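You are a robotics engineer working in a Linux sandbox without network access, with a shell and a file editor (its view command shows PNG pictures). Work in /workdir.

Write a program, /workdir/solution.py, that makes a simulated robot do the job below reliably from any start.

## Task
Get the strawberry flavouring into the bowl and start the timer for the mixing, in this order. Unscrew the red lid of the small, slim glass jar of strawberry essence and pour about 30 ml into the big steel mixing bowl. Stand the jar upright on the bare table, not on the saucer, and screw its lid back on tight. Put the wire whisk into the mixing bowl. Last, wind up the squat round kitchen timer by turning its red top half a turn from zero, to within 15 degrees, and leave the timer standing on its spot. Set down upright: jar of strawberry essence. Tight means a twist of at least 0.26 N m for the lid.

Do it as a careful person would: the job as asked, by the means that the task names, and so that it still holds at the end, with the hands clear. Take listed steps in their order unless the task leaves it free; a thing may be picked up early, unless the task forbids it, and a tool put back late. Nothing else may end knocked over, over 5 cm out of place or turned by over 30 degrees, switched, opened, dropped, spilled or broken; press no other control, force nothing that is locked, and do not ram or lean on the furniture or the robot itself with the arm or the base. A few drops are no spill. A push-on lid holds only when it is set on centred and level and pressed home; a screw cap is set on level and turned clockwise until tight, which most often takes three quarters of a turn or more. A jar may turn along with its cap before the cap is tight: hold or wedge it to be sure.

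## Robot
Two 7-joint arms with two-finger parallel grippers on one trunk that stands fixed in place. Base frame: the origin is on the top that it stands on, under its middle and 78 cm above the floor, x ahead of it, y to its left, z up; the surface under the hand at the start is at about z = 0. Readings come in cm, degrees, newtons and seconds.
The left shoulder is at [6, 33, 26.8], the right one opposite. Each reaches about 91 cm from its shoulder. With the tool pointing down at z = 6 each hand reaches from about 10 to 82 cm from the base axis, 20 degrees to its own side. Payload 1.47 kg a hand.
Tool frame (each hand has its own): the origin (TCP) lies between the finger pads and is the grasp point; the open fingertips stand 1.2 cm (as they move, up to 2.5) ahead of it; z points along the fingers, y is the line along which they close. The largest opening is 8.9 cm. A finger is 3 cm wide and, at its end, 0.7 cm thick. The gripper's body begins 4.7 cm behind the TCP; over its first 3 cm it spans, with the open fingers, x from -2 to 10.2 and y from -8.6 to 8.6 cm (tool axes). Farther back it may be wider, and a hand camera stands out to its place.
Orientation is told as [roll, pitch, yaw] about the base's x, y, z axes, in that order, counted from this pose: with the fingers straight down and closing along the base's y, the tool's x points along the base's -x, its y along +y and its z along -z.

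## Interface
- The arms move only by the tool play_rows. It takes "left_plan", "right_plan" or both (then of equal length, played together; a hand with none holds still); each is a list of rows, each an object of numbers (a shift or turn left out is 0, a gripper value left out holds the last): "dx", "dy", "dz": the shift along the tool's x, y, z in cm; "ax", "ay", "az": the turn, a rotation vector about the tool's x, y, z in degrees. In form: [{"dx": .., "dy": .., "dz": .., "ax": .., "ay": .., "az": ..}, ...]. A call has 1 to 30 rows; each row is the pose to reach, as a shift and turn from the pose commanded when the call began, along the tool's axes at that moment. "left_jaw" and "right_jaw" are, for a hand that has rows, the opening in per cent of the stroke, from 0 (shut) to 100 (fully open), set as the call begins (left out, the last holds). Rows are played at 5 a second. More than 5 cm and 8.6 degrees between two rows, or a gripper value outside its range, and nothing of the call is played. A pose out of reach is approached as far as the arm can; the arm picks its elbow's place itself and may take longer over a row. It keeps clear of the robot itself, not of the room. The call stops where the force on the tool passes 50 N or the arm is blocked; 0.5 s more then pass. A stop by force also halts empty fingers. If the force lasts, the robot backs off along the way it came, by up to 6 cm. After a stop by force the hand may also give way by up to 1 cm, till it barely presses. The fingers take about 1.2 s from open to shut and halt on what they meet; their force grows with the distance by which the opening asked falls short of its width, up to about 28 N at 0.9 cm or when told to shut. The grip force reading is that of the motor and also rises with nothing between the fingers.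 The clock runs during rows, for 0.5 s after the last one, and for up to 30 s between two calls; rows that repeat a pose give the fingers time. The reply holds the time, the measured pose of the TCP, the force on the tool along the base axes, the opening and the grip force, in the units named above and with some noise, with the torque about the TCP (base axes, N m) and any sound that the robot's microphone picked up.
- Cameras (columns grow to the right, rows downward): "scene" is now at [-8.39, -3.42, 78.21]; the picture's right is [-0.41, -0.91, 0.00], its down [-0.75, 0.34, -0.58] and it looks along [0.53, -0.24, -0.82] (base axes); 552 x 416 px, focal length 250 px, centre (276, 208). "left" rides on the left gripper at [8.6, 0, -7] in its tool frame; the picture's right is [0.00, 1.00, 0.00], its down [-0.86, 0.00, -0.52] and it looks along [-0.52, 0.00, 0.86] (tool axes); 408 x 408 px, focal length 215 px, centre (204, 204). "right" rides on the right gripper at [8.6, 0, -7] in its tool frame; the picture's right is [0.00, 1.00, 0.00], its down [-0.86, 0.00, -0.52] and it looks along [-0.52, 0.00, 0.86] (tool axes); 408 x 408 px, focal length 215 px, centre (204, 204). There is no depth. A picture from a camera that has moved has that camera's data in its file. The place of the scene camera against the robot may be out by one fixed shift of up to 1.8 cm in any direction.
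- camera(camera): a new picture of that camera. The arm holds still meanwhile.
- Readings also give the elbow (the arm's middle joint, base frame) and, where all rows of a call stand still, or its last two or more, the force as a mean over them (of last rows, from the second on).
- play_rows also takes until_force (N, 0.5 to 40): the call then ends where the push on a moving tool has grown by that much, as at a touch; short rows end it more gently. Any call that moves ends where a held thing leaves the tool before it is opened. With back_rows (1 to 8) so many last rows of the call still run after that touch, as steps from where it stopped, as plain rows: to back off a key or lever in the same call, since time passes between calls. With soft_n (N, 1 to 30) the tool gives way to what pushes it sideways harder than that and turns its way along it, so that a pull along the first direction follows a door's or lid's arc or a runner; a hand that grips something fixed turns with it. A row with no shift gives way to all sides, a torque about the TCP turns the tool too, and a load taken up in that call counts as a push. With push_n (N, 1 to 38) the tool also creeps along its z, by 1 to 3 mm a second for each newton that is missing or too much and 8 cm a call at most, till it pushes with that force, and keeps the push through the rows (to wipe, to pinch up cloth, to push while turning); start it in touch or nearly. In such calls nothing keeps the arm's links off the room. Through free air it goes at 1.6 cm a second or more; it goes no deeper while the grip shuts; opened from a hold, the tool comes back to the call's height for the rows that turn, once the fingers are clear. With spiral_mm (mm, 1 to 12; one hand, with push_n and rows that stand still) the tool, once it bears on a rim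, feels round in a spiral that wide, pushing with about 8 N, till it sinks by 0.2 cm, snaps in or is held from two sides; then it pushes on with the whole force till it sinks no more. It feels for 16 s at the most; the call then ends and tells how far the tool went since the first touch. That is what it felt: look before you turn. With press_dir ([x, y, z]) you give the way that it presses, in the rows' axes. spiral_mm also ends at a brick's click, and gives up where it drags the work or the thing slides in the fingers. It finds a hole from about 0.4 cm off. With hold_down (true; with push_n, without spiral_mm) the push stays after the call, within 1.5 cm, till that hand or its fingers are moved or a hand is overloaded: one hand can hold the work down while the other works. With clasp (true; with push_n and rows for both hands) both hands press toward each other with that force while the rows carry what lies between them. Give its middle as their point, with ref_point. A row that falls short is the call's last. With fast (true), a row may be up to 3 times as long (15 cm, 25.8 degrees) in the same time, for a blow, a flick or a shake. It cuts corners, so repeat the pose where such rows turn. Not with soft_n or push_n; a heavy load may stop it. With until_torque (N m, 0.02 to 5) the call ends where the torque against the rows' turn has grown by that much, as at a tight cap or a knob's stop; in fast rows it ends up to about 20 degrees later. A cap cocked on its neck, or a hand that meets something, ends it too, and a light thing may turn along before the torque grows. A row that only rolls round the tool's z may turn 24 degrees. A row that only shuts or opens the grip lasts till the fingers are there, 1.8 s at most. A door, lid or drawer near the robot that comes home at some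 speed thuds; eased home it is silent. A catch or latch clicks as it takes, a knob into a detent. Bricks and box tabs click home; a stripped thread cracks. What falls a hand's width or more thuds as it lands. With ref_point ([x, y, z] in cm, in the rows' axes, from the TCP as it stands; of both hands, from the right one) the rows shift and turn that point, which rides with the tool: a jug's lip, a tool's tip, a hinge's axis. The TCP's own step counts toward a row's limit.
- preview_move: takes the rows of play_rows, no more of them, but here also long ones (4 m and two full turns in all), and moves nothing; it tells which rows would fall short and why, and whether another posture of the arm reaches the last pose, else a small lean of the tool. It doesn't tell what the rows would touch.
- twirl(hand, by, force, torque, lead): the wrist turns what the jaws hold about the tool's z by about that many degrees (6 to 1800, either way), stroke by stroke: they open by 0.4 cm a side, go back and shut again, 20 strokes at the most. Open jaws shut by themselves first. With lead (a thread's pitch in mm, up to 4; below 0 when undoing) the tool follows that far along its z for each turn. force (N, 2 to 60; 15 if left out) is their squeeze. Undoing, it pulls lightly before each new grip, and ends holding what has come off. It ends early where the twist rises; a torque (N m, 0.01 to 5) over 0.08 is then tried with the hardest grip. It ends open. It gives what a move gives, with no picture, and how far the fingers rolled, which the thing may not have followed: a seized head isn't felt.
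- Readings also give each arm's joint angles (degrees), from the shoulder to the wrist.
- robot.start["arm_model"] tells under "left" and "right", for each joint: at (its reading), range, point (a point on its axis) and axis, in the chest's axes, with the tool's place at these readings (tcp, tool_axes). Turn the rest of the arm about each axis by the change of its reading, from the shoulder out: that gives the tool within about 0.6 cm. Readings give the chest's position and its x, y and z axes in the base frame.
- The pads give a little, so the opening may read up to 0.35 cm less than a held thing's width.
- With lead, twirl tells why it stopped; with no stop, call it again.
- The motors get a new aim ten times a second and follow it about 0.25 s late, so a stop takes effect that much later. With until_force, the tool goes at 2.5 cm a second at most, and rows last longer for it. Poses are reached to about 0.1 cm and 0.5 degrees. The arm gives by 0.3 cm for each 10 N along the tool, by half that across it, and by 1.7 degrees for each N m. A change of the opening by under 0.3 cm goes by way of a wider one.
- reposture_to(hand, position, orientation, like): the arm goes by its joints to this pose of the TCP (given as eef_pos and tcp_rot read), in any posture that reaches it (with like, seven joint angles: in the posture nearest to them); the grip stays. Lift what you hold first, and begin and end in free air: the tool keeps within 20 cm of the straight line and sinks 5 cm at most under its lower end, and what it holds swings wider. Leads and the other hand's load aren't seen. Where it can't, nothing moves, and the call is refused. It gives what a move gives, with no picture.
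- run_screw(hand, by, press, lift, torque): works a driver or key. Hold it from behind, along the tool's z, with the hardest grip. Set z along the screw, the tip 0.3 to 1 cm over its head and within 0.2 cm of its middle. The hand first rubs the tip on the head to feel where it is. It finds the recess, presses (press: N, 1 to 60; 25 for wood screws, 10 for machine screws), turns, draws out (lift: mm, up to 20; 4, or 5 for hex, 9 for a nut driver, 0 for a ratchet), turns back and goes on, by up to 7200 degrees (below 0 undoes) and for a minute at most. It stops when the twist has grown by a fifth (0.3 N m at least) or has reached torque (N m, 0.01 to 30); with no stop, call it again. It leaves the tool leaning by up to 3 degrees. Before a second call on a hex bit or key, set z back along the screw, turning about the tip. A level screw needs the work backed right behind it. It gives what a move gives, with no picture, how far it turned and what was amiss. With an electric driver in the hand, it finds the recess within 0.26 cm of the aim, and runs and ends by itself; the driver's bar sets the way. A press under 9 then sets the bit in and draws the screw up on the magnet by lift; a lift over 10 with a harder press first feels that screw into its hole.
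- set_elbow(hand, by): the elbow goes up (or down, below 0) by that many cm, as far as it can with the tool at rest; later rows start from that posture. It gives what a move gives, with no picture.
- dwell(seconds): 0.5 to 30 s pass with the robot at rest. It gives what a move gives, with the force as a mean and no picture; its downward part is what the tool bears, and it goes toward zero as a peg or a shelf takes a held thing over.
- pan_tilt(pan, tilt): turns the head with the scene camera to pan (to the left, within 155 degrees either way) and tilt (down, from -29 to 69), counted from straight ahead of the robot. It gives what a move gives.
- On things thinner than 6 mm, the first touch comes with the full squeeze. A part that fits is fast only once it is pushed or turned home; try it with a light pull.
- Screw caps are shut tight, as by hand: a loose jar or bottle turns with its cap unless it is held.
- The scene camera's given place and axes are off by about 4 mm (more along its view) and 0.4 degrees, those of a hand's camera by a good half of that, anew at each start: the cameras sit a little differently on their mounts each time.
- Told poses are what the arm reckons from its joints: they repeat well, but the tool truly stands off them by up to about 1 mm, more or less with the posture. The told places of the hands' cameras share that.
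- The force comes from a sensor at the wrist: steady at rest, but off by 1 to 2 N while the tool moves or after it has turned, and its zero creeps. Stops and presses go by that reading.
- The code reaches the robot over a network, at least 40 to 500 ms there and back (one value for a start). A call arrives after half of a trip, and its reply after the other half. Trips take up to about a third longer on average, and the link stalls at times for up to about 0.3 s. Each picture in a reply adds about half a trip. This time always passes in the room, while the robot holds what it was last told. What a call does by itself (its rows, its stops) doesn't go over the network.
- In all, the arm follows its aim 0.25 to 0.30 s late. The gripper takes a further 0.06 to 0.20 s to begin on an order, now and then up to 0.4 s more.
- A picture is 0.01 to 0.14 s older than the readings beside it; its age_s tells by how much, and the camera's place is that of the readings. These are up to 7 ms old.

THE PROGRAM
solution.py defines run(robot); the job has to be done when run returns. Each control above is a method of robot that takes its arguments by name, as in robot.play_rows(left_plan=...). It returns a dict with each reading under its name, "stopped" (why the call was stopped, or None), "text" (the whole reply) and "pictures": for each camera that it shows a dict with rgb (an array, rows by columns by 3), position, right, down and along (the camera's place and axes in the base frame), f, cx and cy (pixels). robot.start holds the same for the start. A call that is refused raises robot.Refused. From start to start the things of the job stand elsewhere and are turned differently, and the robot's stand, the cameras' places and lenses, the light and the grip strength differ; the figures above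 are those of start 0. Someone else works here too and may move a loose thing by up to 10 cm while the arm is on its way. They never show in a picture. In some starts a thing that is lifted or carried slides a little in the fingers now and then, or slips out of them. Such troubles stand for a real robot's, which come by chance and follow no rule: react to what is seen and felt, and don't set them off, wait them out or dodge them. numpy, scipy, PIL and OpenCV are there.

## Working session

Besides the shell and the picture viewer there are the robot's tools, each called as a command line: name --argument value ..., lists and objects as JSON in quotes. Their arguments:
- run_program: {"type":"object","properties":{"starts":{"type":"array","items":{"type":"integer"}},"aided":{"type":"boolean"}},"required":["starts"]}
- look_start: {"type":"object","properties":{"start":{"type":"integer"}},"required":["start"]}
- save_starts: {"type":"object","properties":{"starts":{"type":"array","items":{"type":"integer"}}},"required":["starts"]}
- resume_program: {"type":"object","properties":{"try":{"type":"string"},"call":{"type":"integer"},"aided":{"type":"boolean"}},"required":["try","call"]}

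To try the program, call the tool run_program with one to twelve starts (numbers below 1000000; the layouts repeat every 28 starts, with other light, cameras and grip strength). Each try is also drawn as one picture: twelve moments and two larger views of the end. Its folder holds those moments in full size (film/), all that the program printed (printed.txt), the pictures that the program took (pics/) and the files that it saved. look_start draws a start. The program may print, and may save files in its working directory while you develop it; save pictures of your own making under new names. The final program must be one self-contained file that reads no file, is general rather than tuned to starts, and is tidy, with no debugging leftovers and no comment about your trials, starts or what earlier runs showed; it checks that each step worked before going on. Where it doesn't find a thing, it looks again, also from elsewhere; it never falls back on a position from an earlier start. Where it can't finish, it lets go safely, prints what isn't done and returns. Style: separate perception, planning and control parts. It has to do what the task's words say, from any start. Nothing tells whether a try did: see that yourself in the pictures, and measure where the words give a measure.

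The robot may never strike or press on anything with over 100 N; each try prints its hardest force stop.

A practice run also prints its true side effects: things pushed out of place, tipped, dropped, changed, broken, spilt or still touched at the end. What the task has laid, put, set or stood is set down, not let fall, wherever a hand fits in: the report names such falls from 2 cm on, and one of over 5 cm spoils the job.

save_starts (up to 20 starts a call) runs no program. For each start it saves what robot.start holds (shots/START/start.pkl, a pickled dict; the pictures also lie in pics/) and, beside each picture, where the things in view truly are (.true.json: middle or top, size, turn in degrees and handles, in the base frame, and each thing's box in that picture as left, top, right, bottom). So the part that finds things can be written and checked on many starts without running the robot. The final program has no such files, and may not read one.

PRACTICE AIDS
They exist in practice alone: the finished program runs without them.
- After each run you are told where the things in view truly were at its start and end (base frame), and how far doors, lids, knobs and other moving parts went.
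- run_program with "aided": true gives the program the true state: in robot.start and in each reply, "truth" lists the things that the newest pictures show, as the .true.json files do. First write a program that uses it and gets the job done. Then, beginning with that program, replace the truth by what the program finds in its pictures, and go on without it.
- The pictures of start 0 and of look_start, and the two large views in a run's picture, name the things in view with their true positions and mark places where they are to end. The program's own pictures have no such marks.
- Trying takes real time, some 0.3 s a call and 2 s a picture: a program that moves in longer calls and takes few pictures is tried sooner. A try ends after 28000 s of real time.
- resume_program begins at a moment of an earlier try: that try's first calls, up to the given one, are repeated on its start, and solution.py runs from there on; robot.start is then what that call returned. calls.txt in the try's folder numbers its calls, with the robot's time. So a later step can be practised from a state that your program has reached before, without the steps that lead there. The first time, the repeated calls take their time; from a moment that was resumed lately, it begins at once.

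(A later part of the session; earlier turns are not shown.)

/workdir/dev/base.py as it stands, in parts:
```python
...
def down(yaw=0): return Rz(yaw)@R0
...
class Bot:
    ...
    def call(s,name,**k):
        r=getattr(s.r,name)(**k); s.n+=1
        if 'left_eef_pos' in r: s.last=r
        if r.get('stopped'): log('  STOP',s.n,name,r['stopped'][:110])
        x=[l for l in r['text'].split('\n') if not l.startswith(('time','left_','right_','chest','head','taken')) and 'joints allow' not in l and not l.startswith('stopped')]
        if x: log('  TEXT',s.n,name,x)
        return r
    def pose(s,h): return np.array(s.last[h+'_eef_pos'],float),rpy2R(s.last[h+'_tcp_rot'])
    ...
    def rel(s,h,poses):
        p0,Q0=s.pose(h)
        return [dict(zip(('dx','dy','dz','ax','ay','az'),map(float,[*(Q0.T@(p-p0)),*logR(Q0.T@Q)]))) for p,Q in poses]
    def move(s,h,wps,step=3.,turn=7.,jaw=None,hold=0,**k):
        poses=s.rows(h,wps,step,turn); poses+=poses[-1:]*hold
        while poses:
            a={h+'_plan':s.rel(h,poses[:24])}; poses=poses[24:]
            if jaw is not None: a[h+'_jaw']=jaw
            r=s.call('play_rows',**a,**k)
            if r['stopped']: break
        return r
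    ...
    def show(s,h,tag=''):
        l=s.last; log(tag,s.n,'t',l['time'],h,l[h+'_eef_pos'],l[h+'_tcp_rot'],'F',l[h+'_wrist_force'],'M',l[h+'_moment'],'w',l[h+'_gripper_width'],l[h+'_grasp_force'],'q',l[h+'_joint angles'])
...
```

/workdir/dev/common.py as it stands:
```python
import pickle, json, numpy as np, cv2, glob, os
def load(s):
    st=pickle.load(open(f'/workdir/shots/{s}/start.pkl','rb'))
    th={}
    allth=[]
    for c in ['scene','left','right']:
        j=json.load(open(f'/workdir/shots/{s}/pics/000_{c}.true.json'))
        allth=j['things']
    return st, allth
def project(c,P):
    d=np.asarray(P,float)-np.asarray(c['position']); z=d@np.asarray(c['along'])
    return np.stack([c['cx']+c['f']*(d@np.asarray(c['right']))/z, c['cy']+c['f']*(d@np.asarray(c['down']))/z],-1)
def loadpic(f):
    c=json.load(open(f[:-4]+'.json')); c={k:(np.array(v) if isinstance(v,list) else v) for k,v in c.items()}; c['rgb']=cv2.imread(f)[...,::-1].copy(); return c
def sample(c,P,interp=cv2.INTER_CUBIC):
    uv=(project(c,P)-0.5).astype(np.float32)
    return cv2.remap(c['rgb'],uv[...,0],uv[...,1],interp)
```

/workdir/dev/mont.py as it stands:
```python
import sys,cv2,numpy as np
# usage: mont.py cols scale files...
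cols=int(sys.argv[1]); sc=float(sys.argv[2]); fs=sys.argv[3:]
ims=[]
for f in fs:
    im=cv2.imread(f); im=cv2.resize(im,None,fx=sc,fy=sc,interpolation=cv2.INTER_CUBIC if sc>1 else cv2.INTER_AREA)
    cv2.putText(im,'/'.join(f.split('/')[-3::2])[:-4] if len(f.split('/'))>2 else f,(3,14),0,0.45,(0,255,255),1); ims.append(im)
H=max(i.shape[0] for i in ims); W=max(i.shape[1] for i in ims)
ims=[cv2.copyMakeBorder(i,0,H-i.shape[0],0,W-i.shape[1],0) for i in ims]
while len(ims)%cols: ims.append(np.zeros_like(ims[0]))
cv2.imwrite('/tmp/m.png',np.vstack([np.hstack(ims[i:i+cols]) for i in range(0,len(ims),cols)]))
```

View /tmp/m.png

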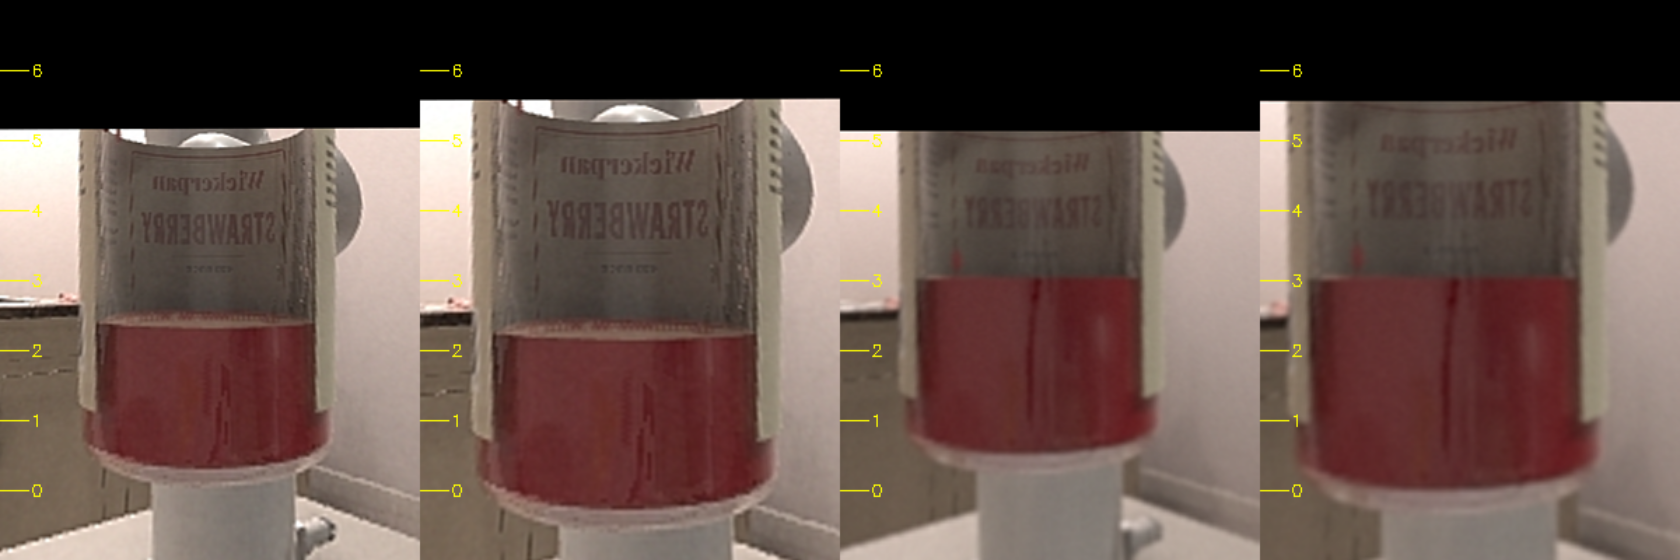

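```bash
cd /workdir; cat > /tmp/a.py <<'E'
import sys; sys.path.insert(0,'/workdir/dev')
from common import *
rows=[]
for s in (3,9,17,22):
    st,th=load(s)
    ims=[st['pictures'][c]['rgb'][...,::-1] for c in ('scene','left','right')]
    rows.append(np.hstack([cv2.copyMakeBorder(i,0,416-i.shape[0],0,0,0) for i in ims]))
cv2.imwrite('/tmp/m.png',np.vstack(rows))
for s in range(28):
    st,th=load(s)
    g=lambda n:[t for t in th if t['name']==n]
    f=lambda n:(np.round(g(n)[0]['centre'][:2]).astype(int).tolist() if g(n) else None)
    print(s,'jar',f('jar of strawberry essence'),'bowl',f('steel mixing bowl'),'whisk',f('whisk'),'timer',f('dial'),'sieve',f('sieve'),g('sieve')[0]['yaw'] if g('sieve') else '', 'cam',np.round(st['pictures']['scene']['position']).astype(int).tolist(),st['head pan, tilt'])
E
python /tmp/a.py
```

```text
0 jar [30, -24] bowl [54, -16] whisk [55, 11] timer [13, -4] sieve [37, 24] -146.0 cam [-8, -3, 78] [-24.2, 54.8]
1 jar [30, -18] bowl [54, -10] whisk [56, 17] timer [13, -15] sieve [37, 31] -146.0 cam [-10, -2, 77] [-20.6, 65.4]
2 jar [33, -23] bowl [57, -15] whisk [58, 12] timer [29, -8] sieve None  cam [-9, -4, 77] [-31.2, 60.0]
3 jar [33, -18] bowl [63, -18] whisk [58, 17] timer [18, -4] sieve [40, 31] -146.0 cam [-9, -4, 78] [-25.7, 55.9]
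4 jar [35, -27] bowl [64, -19] whisk [60, 9] timer [14, -4] sieve [42, 22] -146.0 cam [-8, -3, 78] [-21.6, 53.6]
5 jar [35, -24] bowl [59, -16] whisk [60, 11] timer [41, -9] sieve [42, 24] -146.0 cam [-8, -4, 79] [-26.8, 52.3]
6 jar [35, -22] bowl [69, -16] whisk [60, 14] timer [19, -9] sieve None  cam [-9, -3, 78] [-22.1, 58.0]
7 jar [30, -27] bowl [66, -25] whisk [55, 8] timer [10, -7] sieve [37, 22] -146.0 cam [-9, -4, 77] [-29.8, 60.5]
8 jar [28, -23] bowl [57, -18] whisk [53, 12] timer [27, 2] sieve None  cam [-8, -5, 79] [-32.9, 48.7]
9 jar [28, -23] bowl [54, -18] whisk [53, 12] timer [10, -17] sieve [34, 26] -146.0 cam [-9, -3, 77] [-22.3, 64.0]
10 jar [35, -22] bowl [59, -14] whisk [60, 13] timer [36, -3] sieve None  cam [-8, -4, 79] [-25.6, 51.3]
11 jar [26, -23] bowl [59, -21] whisk [50, 12] timer [22, 1] sieve [32, 26] -146.0 cam [-9, -5, 79] [-34.9, 52.5]
12 jar [30, -27] bowl [54, -22] whisk [55, 8] timer [24, -9] sieve None  cam [-9, -4, 78] [-33.5, 58.4]
13 jar [38, -23] bowl [68, -21] whisk [63, 12] timer [26, 0] sieve [45, 26] -146.0 cam [-8, -4, 79] [-29.2, 48.5]
14 jar [30, -26] bowl [54, -18] whisk [55, 9] timer [35, -6] sieve [37, 23] -146.0 cam [-9, -4, 78] [-31.7, 55.4]
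15 jar [30, -28] bowl [55, -21] whisk [55, 8] timer [21, -6] sieve [37, 21] -146.0 cam [-8, -3, 78] [-21.7, 55.5]
16 jar [30, -27] bowl [54, -19] whisk [55, 9] timer [35, -13] sieve [37, 22] -146.0 cam [-9, -4, 77] [-29.0, 60.4]
17 jar [27, -23] bowl [64, -18] whisk [52, 12] timer [27, -4] sieve [34, 26] -146.0 cam [-9, -3, 77] [-26.1, 61.5]
18 jar [35, -24] bowl [59, -17] whisk [60, 12] timer [38, -5] sieve [42, 25] -146.0 cam [-9, -2, 78] [-16.9, 59.8]
19 jar [27, -23] bowl [61, -22] whisk [52, 12] timer [8, -19] sieve [33, 26] -146.0 cam [-9, -4, 78] [-31.3, 57.2]
20 jar [35, -15] bowl [71, -7] whisk [60, 20] timer [43, 11] sieve None  cam [-8, -3, 79] [-18.7, 49.8]
21 jar [35, -16] bowl [69, -12] whisk [60, 20] timer [26, 2] sieve None  cam [-8, -2, 78] [-12.9, 54.4]
22 jar [35, -25] bowl [59, -17] whisk [60, 11] timer [19, -13] sieve [42, 24] -146.0 cam [-8, -3, 78] [-22.9, 55.7]
23 jar [30, -18] bowl [56, -13] whisk [55, 17] timer [11, 11] sieve [37, 31] -146.0 cam [-8, -2, 78] [-17.7, 57.6]
24 jar [26, -23] bowl [61, -21] whisk [51, 12] timer [41, -12] sieve None  cam [-8, -5, 79] [-32.4, 47.8]
25 jar [28, -18] bowl [56, -11] whisk [53, 17] timer [11, -6] sieve None  cam [-9, -3, 77] [-24.6, 60.0]
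26 jar [35, -23] bowl [61, -16] whisk [60, 12] timer [32, -10] sieve None  cam [-8, -3, 78] [-22.5, 55.5]
27 jar [35, -23] bowl [63, -18] whisk [60, 12] timer [23, 1] sieve None  cam [-8, -2, 78] [-14.2, 56.1]
```

View /tmp/m.png

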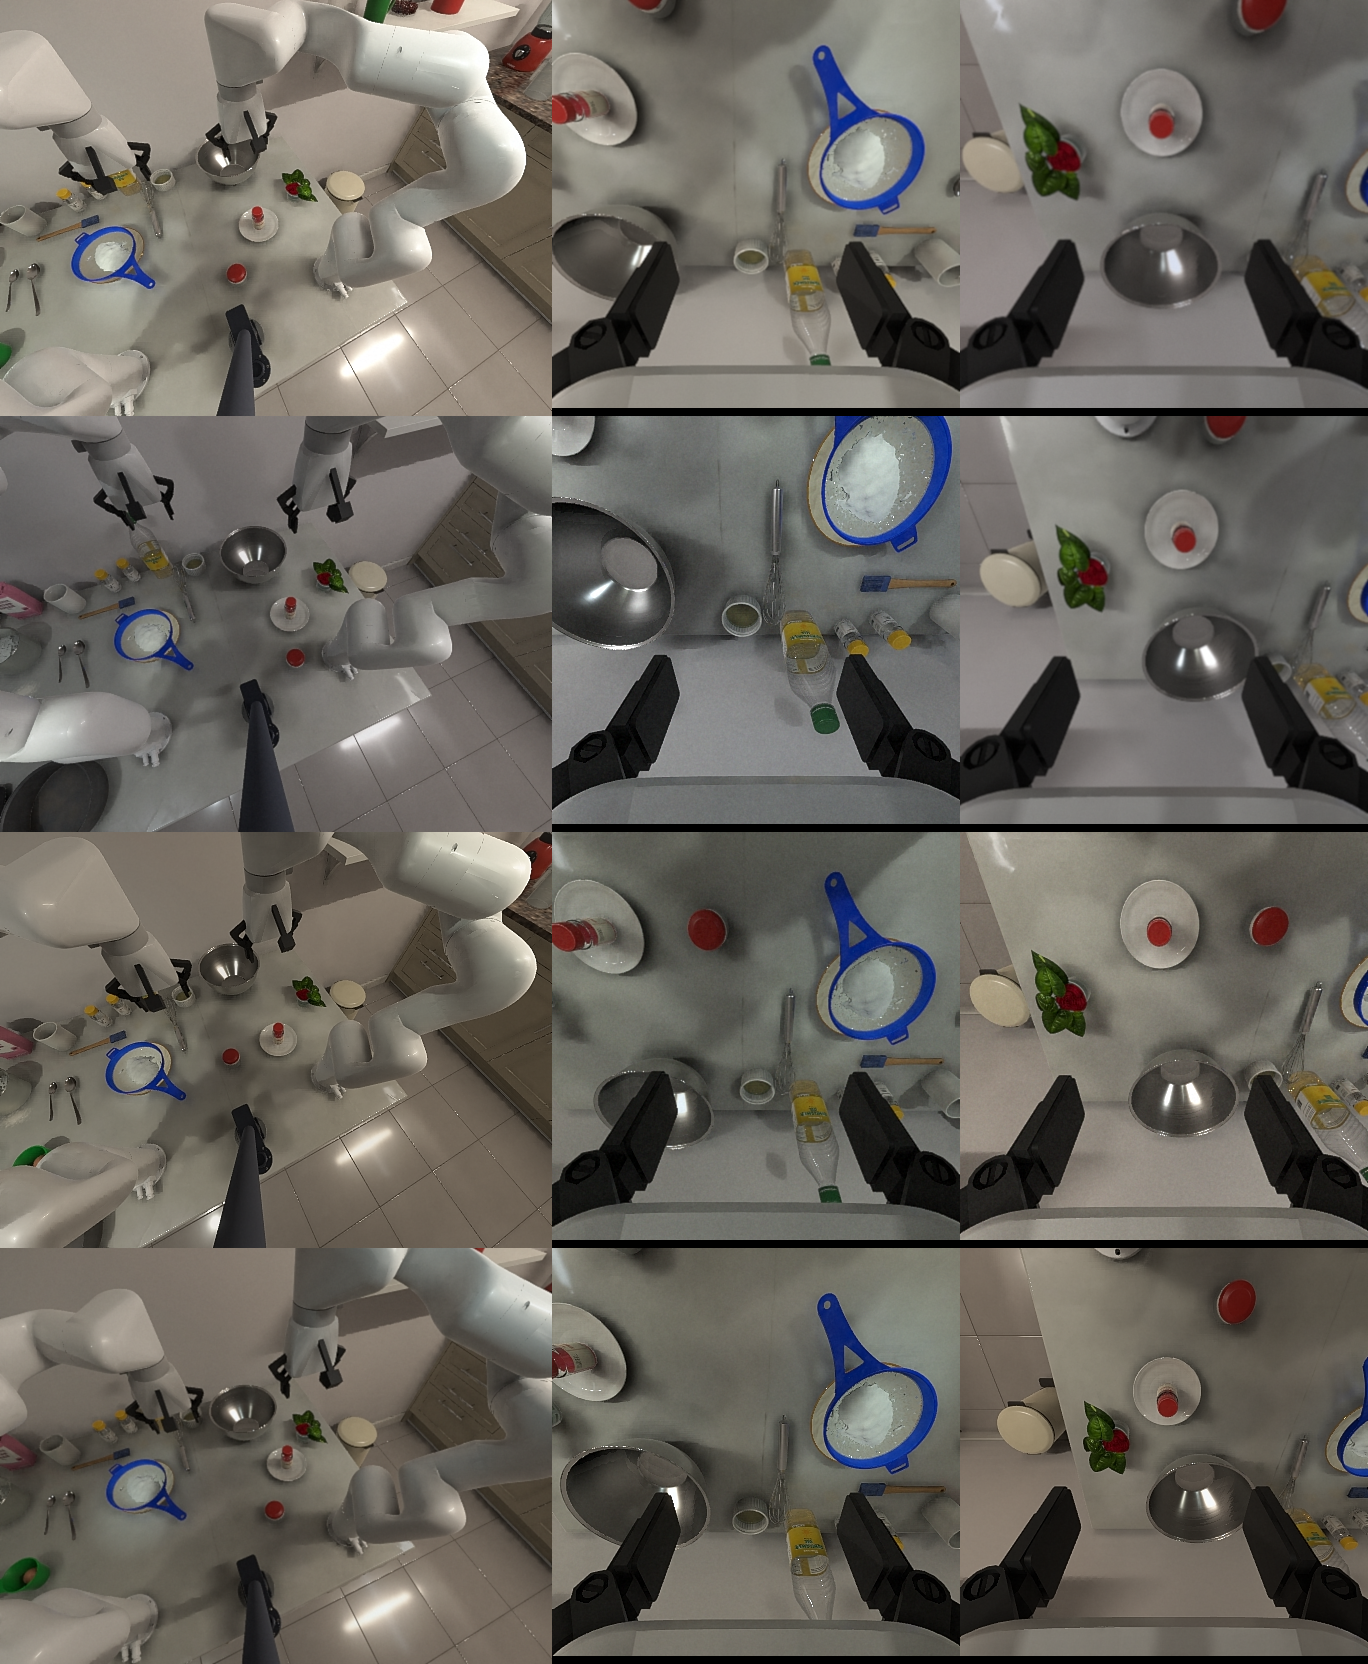

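```bash
cd /workdir; d=runs/009_start0/pics; python dev/mont.py 4 1 $d/017_left.png $d/023_left.png $d/067_left.png $d/069_left.png $d/105_left.png $d/107_left.png $d/109_left.png $d/146_left.png; sed -n 1,12p runs/009_start0/log.txt | cut -c1-200; sed -n 28,36p runs/009_start0/log.txt | cut -c1-200; sed -n 50,78p runs/009_start0/log.txt | cut -c1-180
```

```text
empty 5.8 [-0.1, -0.13, 0.02] [0.0, 0.0, 0.01]
lifted 11.0 [-0.13, -0.01, -2.08] [-0.02, -0.02, 0.0]
  STOP 7 play_rows stopped in row 6 (right hand): the force on the tool changed by as much as was asked; the commanded pose now l
set 7 t 15.5 right [26.99, -9.02, 11.32] [-0.1, 0.1, 49.8] F [0.2, 0.0, -2.0] M [0.01, 0.03, -0.01] w 3.93 27.8 q [92.2, -25.4, -45.1, 155.5, -25.2, 46.0, -161.7]
grip 12 t 27.6 left [27.52, -8.32, 5.15] [0.4, 78.0, 50.4] F [0.1, -0.2, 0.1] M [0.02, 0.02, -0.05] w 4.29 27.0 q [55.1, 40.3, -23.4, 122.7, 88.0, 93.8, -161.3]
   lid [27.0, -9.0, 9.5] -40.0 0 jar [27.0, -9.0, 5.0] -40.0 0
grip 15 t 31.0 right [27.01, -8.98, 11.32] [0.0, -0.1, 15.2] F [0.5, -1.0, 0.3] M [0.08, 0.09, 0.02] w 3.87 27.7 q [85.2, -23.1, -37.9, 156.0, -20.3, 44.3, -130.9]
turned 16 t 33.6 right [27.02, -9.0, 11.37] [0.0, -0.1, 65.1] F [-0.5, 0.5, -0.1] M [0.0, -0.04, -0.04] w 3.87 27.5 q [97.8, -28.4, -50.9, 155.2, -30.0, 47.5, -173.3]
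  STOP 17 play_rows stopped in row 4 (right hand): the force on the tool changed by as much as was asked; the commanded pose now l
pulled 50 17 t 35.1 right [26.96, -9.05, 11.4] [0.0, -0.1, 65.1] F [-0.1, 0.3, -1.1] M [-0.01, 0.04, -0.01] w 3.87 28.1 q [101.8, -31.0, -54.9, 154.9, -33.8, 49.3, -170.4]
   lid [27.0, -9.0, 9.5] 10.0 0 jar [27.0, -9.0, 5.0] -40.0 0
grip 22 t 41.1 right [27.01, -8.98, 11.32] [-0.1, 0.0, 15.2] F [1.3, -1.8, 0.8] M [0.0, 0.13, 0.01] w 3.87 27.7 q [92.9, -25.6, -45.9, 155.4, -25.7, 46.1, -126.8]
turned 44 t 74.3 right [26.99, -9.03, 11.53] [-0.2, 0.2, 65.1] F [0.5, -1.6, 0.8] M [-0.01, -0.07, -0.02] w 3.93 28.1 q [103.7, -32.1, -56.4, 154.4, -35.3, 50.7, -169.1]
  STOP 45 play_rows stopped in row 5 (right hand): the force on the tool changed by as much as was asked; the commanded pose now l
pulled 250 45 t 75.8 right [26.94, -9.04, 11.65] [-0.2, 0.2, 65.1] F [0.1, -0.6, -1.4] M [-0.04, -0.11, -0.03] w 3.93 27.7 q [103.5, -32.4, -56.1, 154.4, -35.2, 51.0, -169.1]
   lid [26.9, -9.1, 10.1] -151.0 0 jar [26.9, -9.1, 5.4] -40.0 0
grip 50 t 82.5 right [27.01, -9.02, 11.49] [0.0, -0.2, 15.0] F [1.4, -3.3, 0.7] M [-0.14, 0.05, 0.01] w 3.93 27.2 q [93.2, -26.4, -46.2, 155.5, -26.5, 46.5, -125.9]
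turned 51 t 85.1 right [27.0, -8.99, 11.57] [0.1, -0.1, 65.1] F [-0.1, -0.2, 0.1] M [0.0, -0.01, -0.01] w 3.93 27.3 q [102.8, -31.9, -55.8, 154.6, -34.6, 50.1, -169.9]
pulled 300 52 t 86.9 right [27.01, -8.99, 12.12] [0.1, -0.1, 65.1] F [0.2, 0.0, -0.1] M [-0.01, 0.04, 0.0] w 3.93 27.5 q [102.4, -32.8, -55.0, 154.2, -34.4, 51.4, -169.8]
   lid [26.9, -9.1, 10.7] -100.0 0 jar [26.9, -9.1, 5.4] -40.0 0
 56 t 96.0 left [50.47, -16.46, 20.08] [1.5, 78.2, 106.4] F [-1.4, 0.4, -1.5] M [0.05, -0.03, 0.16] w 4.29 27.6 q [62.7, 24.7, -25.9, 116.6, 131.5, 53.9, -141.7]
back 82 t 153.8 left [27.4, -8.53, 5.58] [0.1, 77.9, 50.2] F [-0.1, -0.3, -1.8] M [-0.01, 0.01, -0.02] w 4.29 28.1 q [55.3, 39.4, -23.3, 123.1, 88.0, 93.3, -160.9]
   lid [26.9, -9.1, 11.7] -150.0 0 jar [26.9, -9.2, 5.4] -40.0 0
  STOP 86 play_rows stopped in row 7 (right hand): the force on the tool changed by as much as was asked; the commanded pose now l
seated 86 t 159.0 right [27.06, -8.94, 12.61] [0.1, -0.1, 15.0] F [-0.1, 0.2, 0.8] M [-0.05, -0.01, -0.01] w 3.93 27.3 q [88.4, -26.3, -40.7, 154.7, -22.8, 48.0, -128.5]
   lid [26.9, -9.0, 11.2] -150.0 0 jar [26.9, -9.2, 5.3] -40.0 0
screw 10 88 t 160.1 right [27.12, -9.01, 12.52] [0.0, -0.1, 4.8] F [0.7, -1.4, 3.2] M [-0.03, -0.02, 0.02] w 3.93 27.0 q [86.2, -25.4, -38.6, 154.9, -21.4, 47.4, -119.6]
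[-0.02, -0.1, -0.03]
   lid [26.9, -9.0, 11.1] -161.0 0 jar [26.8, -9.1, 5.2] -40.0 0
screw 60 93 t 167.8 right [27.08, -9.02, 12.35] [0.0, 0.1, 15.0] F [0.2, -3.0, 4.1] M [-0.07, -0.01, 0.05] w 3.93 28.2 q [88.7, -25.9, -41.2, 154.9, -22.9, 47.6, -128.6]
[-0.16, -0.04, -0.06]
   lid [26.8, -9.1, 9.9] 155.0 0 jar [26.8, -9.1, 5.2] -40.0 0
screw 110 98 t 175.8 right [27.1, -9.05, 12.26] [0.1, 0.3, 15.3] F [-2.2, -1.9, 3.4] M [-0.03, 0.07, 0.04] w 3.93 27.1 q [89.6, -26.1, -42.4, 154.8, -23.2, 47.7, -128.9]
[-0.1, 0.06, -0.03]
   lid [26.9, -9.1, 9.9] 105.0 0 jar [26.9, -9.1, 5.3] -40.0 0
screw 160 103 t 183.4 right [27.07, -9.05, 12.18] [-0.2, 0.0, 14.8] F [-1.3, -1.9, 4.6] M [0.03, 0.14, 0.04] w 3.93 27.7 q [90.0, -26.2, -42.5, 155.0, -24.1, 47.6, -127.5]
[-0.15, -0.05, -0.05]
   lid [26.9, -9.1, 9.8] 55.0 0 jar [26.9, -9.1, 5.2] -40.0 0
screw 210 108 t 191.7 right [27.04, -9.02, 12.07] [0.1, 0.0, 15.2] F [-0.1, -3.0, 4.2] M [-0.04, 0.01, 0.03] w 3.93 27.0 q [90.7, -26.4, -43.4, 155.1, -24.5, 47.3, -127.6]
[-0.14, -0.01, -0.04]
   lid [26.8, -9.1, 9.8] 5.0 0 jar [26.8, -9.1, 5.2] -40.0 0
screw 260 113 t 199.1 right [27.02, -8.97, 11.9] [0.1, 0.0, 15.2] F [0.3, -3.6, 4.5] M [-0.15, 0.02, 0.17] w 3.87 28.3 q [91.4, -26.3, -44.1, 155.2, -24.9, 47.1, -127.3]
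[-0.2, -0.07, -0.19]
   lid [26.8, -9.0, 9.7] -44.0 0 jar [26.8, -9.0, 5.2] -40.0 0
  STOP 118 play_rows stopped in row 3 (right hand): the torque grew by the amount asked; the commanded pose is now the measured one
screw 271 118 t 206.2 right [26.98, -8.95, 11.75] [-0.1, -0.3, 53.4] F [0.0, -0.1, 0.1] M [-0.06, -0.12, -0.19] w 3.87 27.1 q [99.6, -30.2, -52.3, 154.9, -32.0, 49.1, -159.9]
[-0.01, -0.02, 0.17]
   lid [26.8, -9.1, 9.6] -56.0 0 jar [26.8, -9.1, 5.2] -41.0 0
tight 207.9 [-0.04, 0.23, -0.38] [-0.05, -0.12, -0.23]
empty 217.2 [-0.41, 0.61, -0.29] [-0.07, -0.08, -0.03]
```

View /tmp/m.png

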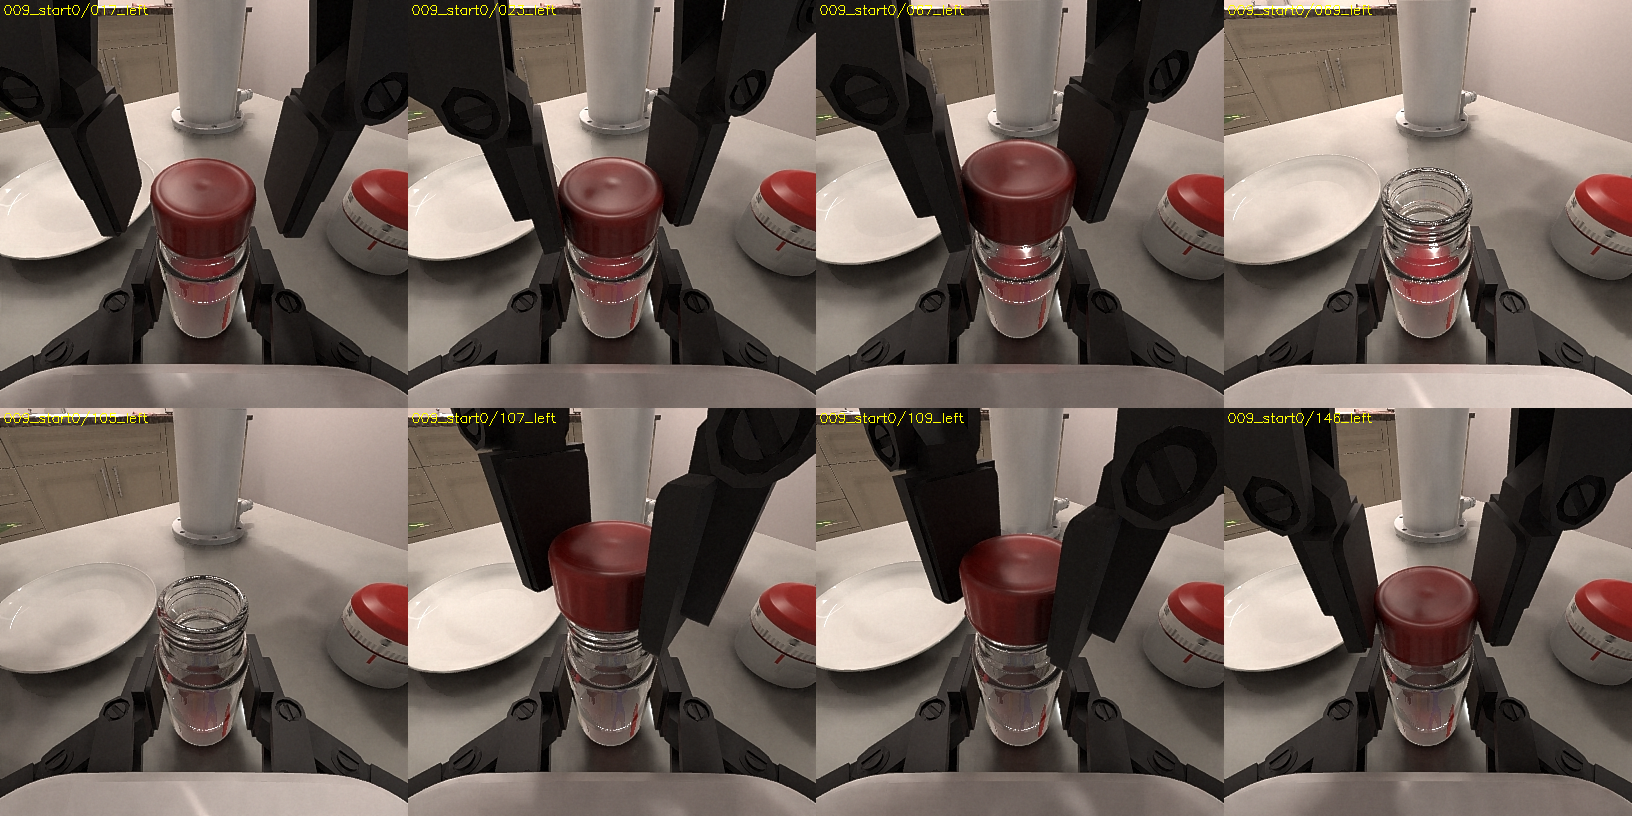

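```bash
cd /workdir; grep -h "stopped in\|STOP\|TEXT" runs/*/printed.txt runs/*/log.txt 2>/dev/null | sed 's/[0-9]\+/N/g' | cut -c1-420 | sort | uniq -c | sort -rn | head -20; head -c 1500 runs/009_start0/calls.txt; python - <<'E'
import pickle,numpy as np
st=pickle.load(open('/workdir/shots/0/start.pkl','rb'))
print(st.keys()); 
for h in('left','right'):
    m=st['arm_model'][h]; print(h,{k:np.round(v,1).tolist() for k,v in m.items()})
print({k:v for k,v in st['pictures']['left'].items() if k!='rgb'})
E
```

```text
     21   STOP N play_rows stopped in row N (right hand): the force on the tool changed by as much as was asked; the commanded pose now l
      6   STOP N play_rows stopped in row N (right hand): the force on the tool changed by as much as was asked; the commanded pose now lies on the row's line, as far along as the tool got
      2   TEXT N twirl ['fingers rolled: -N.N', 'strokes: N']
      2   STOP N play_rows stopped in row N (right hand): the torque grew by the amount asked; the commanded pose is now the measured one
      1   STOP N twirl it has come off its thread and is still held
      1   STOP N play_rows stopped in row N (right hand): the force on the tool changed by as much as was asked (hand on the other arm); 
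1 3.2 s play_rows
2 5.8 s dwell
3 7.2 s play_rows
4 8.5 s play_rows
5 11.0 s dwell
6 13.7 s play_rows
7 15.5 s play_rows
8 16.7 s play_rows
9 19.0 s reposture_to
10 21.1 s play_rows
11 25.4 s play_rows
12 27.6 s play_rows
13 27.7 s camera
14 29.6 s play_rows
15 31.0 s play_rows
16 33.6 s play_rows
17 35.1 s play_rows
18 35.2 s camera
19 36.2 s play_rows
20 37.5 s play_rows
21 39.7 s play_rows
22 41.1 s play_rows
23 43.8 s play_rows
24 45.4 s play_rows
25 45.5 s camera
26 46.6 s play_rows
27 47.8 s play_rows
28 50.0 s play_rows
29 51.3 s play_rows
30 54.0 s play_rows
31 55.5 s play_rows
32 55.5 s camera
33 56.6 s play_rows
34 57.9 s play_rows
35 60.1 s play_rows
36 61.5 s play_rows
37 64.1 s play_rows
38 65.8 s play_rows
39 65.8 s camera
40 66.9 s play_rows
41 68.0 s play_rows
42 70.2 s play_rows
43 71.6 s play_rows
44 74.3 s play_rows
45 75.8 s play_rows
46 75.9 s camera
47 77.0 s play_rows
48 78.2 s play_rows
49 80.5 s play_rows
50 82.5 s play_rows
51 85.1 s play_rows
52 86.9 s play_rows
53 87.0 s camera
54 89.9 s play_rows
55 89.9 s camera
56 96.0 s play_rows
57 98.6 s dwell
58 98.7 s camera
59 104.0 s play_rows
60 104.0 s camera
61 108.6 s dwell
62 108.7 s camera
63 111.8 s play_rows
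64 114.3 s dwell
65 114.4 s camera
66 119.5 s play_rows
67 119.6 s camera
68 124.2 s dwell
69 124.3 s camera
70 127.5 s play_rows
71 130.0 s dwell
72 130.1 s camera
73 135.6 s play_rows
74 136.4 s play_rows
75 136.5 s camera
76 141.1 s dwell
77 141.2 s camera
78 144.4 s play_rows
79 147.0 s dwdict_keys(['stopped', 'text', 'time', 'left_eef_pos', 'left_tcp_rot', 'left_wrist_force', 'left_moment', 'left_gripper_width', 'left_grasp_force', 'left_joint angles', 'left_elbow', 'right_eef_pos', 'right_tcp_rot', 'right_wrist_force', 'right_moment', 'right_gripper_width', 'right_grasp_force', 'right_joint angles', 'right_elbow', 'chest position', 'chest axes', 'head pan, tilt', 'pictures', 'arm_model'])Traceback (most recent call last):
  File "<stdin>", line 5, in <module>
    return _wrapfunc(a, 'round', decimals=decimals, out=out)
    return _wrapit(obj, method, *args, **kwds)
    result = getattr(arr, method)(*args, **kwds)
numpy._core._exceptions._UFuncOutputCastingError: Cannot cast ufunc 'multiply' output from dtype('float64') to dtype('bool') with casting rule 'same_kind'
```

```bash
mkdir -p /workdir/dev/src; cd /workdir/dev/src
cat > 10_geometry.py <<'E'
# ---------------------------------------------------------------- geometry

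UP = np.array([0.0, 0.0, 1.0])
FINGERS_DOWN = np.diag([-1.0, 1.0, -1.0])
Pose = namedtuple("Pose", "p R")


class Trouble(Exception):
    """A step did not work out; the message says what was seen or felt."""


def turn(rotvec):
    return Rotation.from_rotvec(np.asarray(rotvec, float), degrees=True).as_matrix()


def rotvec(R):
    return Rotation.from_matrix(R).as_rotvec(degrees=True)


def wrap(angle):
    return (angle + 180.0) % 360.0 - 180.0


def heading(angle):
    """Level unit vector(s) at this azimuth."""
    a = np.radians(angle)
    return np.stack([np.cos(a), np.sin(a), np.zeros_like(a)], -1)


def azimuth(v):
    return math.degrees(math.atan2(v[1], v[0]))


def at(place, z):
    return np.array([place[0], place[1], z], float)


def gap(a, b):
    """Distance of two places, seen from above."""
    return math.hypot(a[0] - b[0], a[1] - b[1])


def downward(yaw):
    """Fingers down; the hand's camera stands out toward the azimuth yaw + 180."""
    return turn(UP * yaw) @ FINGERS_DOWN


def sideways(bearing, dip):
    """Fingers along the bearing and dipping below the level, camera on top."""
    return turn(heading(bearing + 90) * (dip - 90)) @ downward(bearing + 180)


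def shifted(pose, by):
    return Pose(pose.p + by, pose.R)


def between(start, waypoints, step, angle):
    """Poses through the waypoints, at most step cm and angle degrees apart."""
    poses = []
    for end in waypoints:
        swing = rotvec(start.R.T @ end.R)
        n = max(1, math.ceil(max(norm(end.p - start.p) / step, norm(swing) / angle)))
        poses += [Pose(start.p + (end.p - start.p) * i / n, start.R @ turn(swing * i / n))
                  for i in range(1, n + 1)]
        start = end
    return poses


def pose_in(reading, hand):
    R = Rotation.from_euler("xyz", reading[hand + "_tcp_rot"], degrees=True).as_matrix()
    return Pose(np.array(reading[hand + "_eef_pos"], float), R @ FINGERS_DOWN)


E
cat > 00_head.py <<'E'
import math
from collections import namedtuple

import cv2
import numpy as np
from numpy.linalg import norm
from scipy import ndimage, optimize
from scipy.spatial.transform import Rotation

E
cd /workdir; cat > dev/c1.py <<'E'
import json
def run(robot):
    import warnings; warnings.simplefilter('ignore')
    b=Bot(robot); T={}
    def note(r):
        for t in r.get('truth',[]):
            if t['name']!='lid' or t['centre'][2]<15: T[t['name']]=t
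    note(robot.start); idx=[]
    def pic(c,tag):
        r=b.call('camera',camera=c); note(r); idx.append(dict(tag=tag,cam=c,truth=r.get('truth'),state={k:v for k,v in r.items() if k not in('pictures','truth','text')})); json.dump(idx,open('index.json','w'))
    def both(pl,pr):
        L=b.rows('left',pl,4.5,8); R=b.rows('right',pr,4.5,8); n=max(len(L),len(R))+1
        L+=L[-1:]*(n-len(L)); R+=R[-1:]*(n-len(R))
        while L:
            b.call('play_rows',left_plan=b.rel('left',L[:28]),right_plan=b.rel('right',R[:28])); L=L[28:]; R=R[28:]
        b.show('left'); b.show('right')
    def go(h,p,R): b.move(h,[(p,R)],step=4.5,turn=8,hold=1); b.show(h)
    both([([22,18,38],down(0))],[([22,-20,38],down(0))]); pic('left','A'); pic('right','A'); pic('scene','A')
    both([([48,14,40],down(-160))],[([50,-22,40],down(-160))]); pic('left','B'); pic('right','B')
    jar=np.array(T['jar of strawberry essence']['centre']); tm=np.array(T['dial']['centre']); bowl=np.array(T['steel mixing bowl']['centre']); wh=np.array(T['whisk']['handles'][0])
    both([([wh[0],wh[1],34],down(-160))],[([bowl[0]-20,min(bowl[1],wh[1]-28),36],down(0))]); pic('right','bowl')
    go('left',[wh[0],wh[1],20],down(-175)); pic('left','whisk')
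    both([([wh[0]-8,wh[1],30],down(-90)),([25,33,38],down(-20))],[([jar[0],jar[1],21],down(-70))]); pic('right','jar1')
    go('right',[jar[0],jar[1],21],down(20)); pic('right','jar2')
    go('right',[jar[0],jar[1],11.9],down(20)); pic('right','jar3')
    go('right',[jar[0],jar[1],25],down(20))
    h='right'
    if np.hypot(tm[0]-6,tm[1]+33)<22:
        go('right',[28,-38,36],down(0)); h='left'; go('left',[25,5,36],down(-60))
    for k,yaw in enumerate((-60,-130,-200)):
        go(h,[tm[0],tm[1],25 if k==0 else 19],down(yaw))
        if k==0: go(h,[tm[0],tm[1],19],down(yaw))
        pic(h,'timer%d'%k)
    go(h,[tm[0],tm[1],30],down(-200))
E
cat dev/base.py dev/c1.py > solution.py
```

```text
(no output)
```

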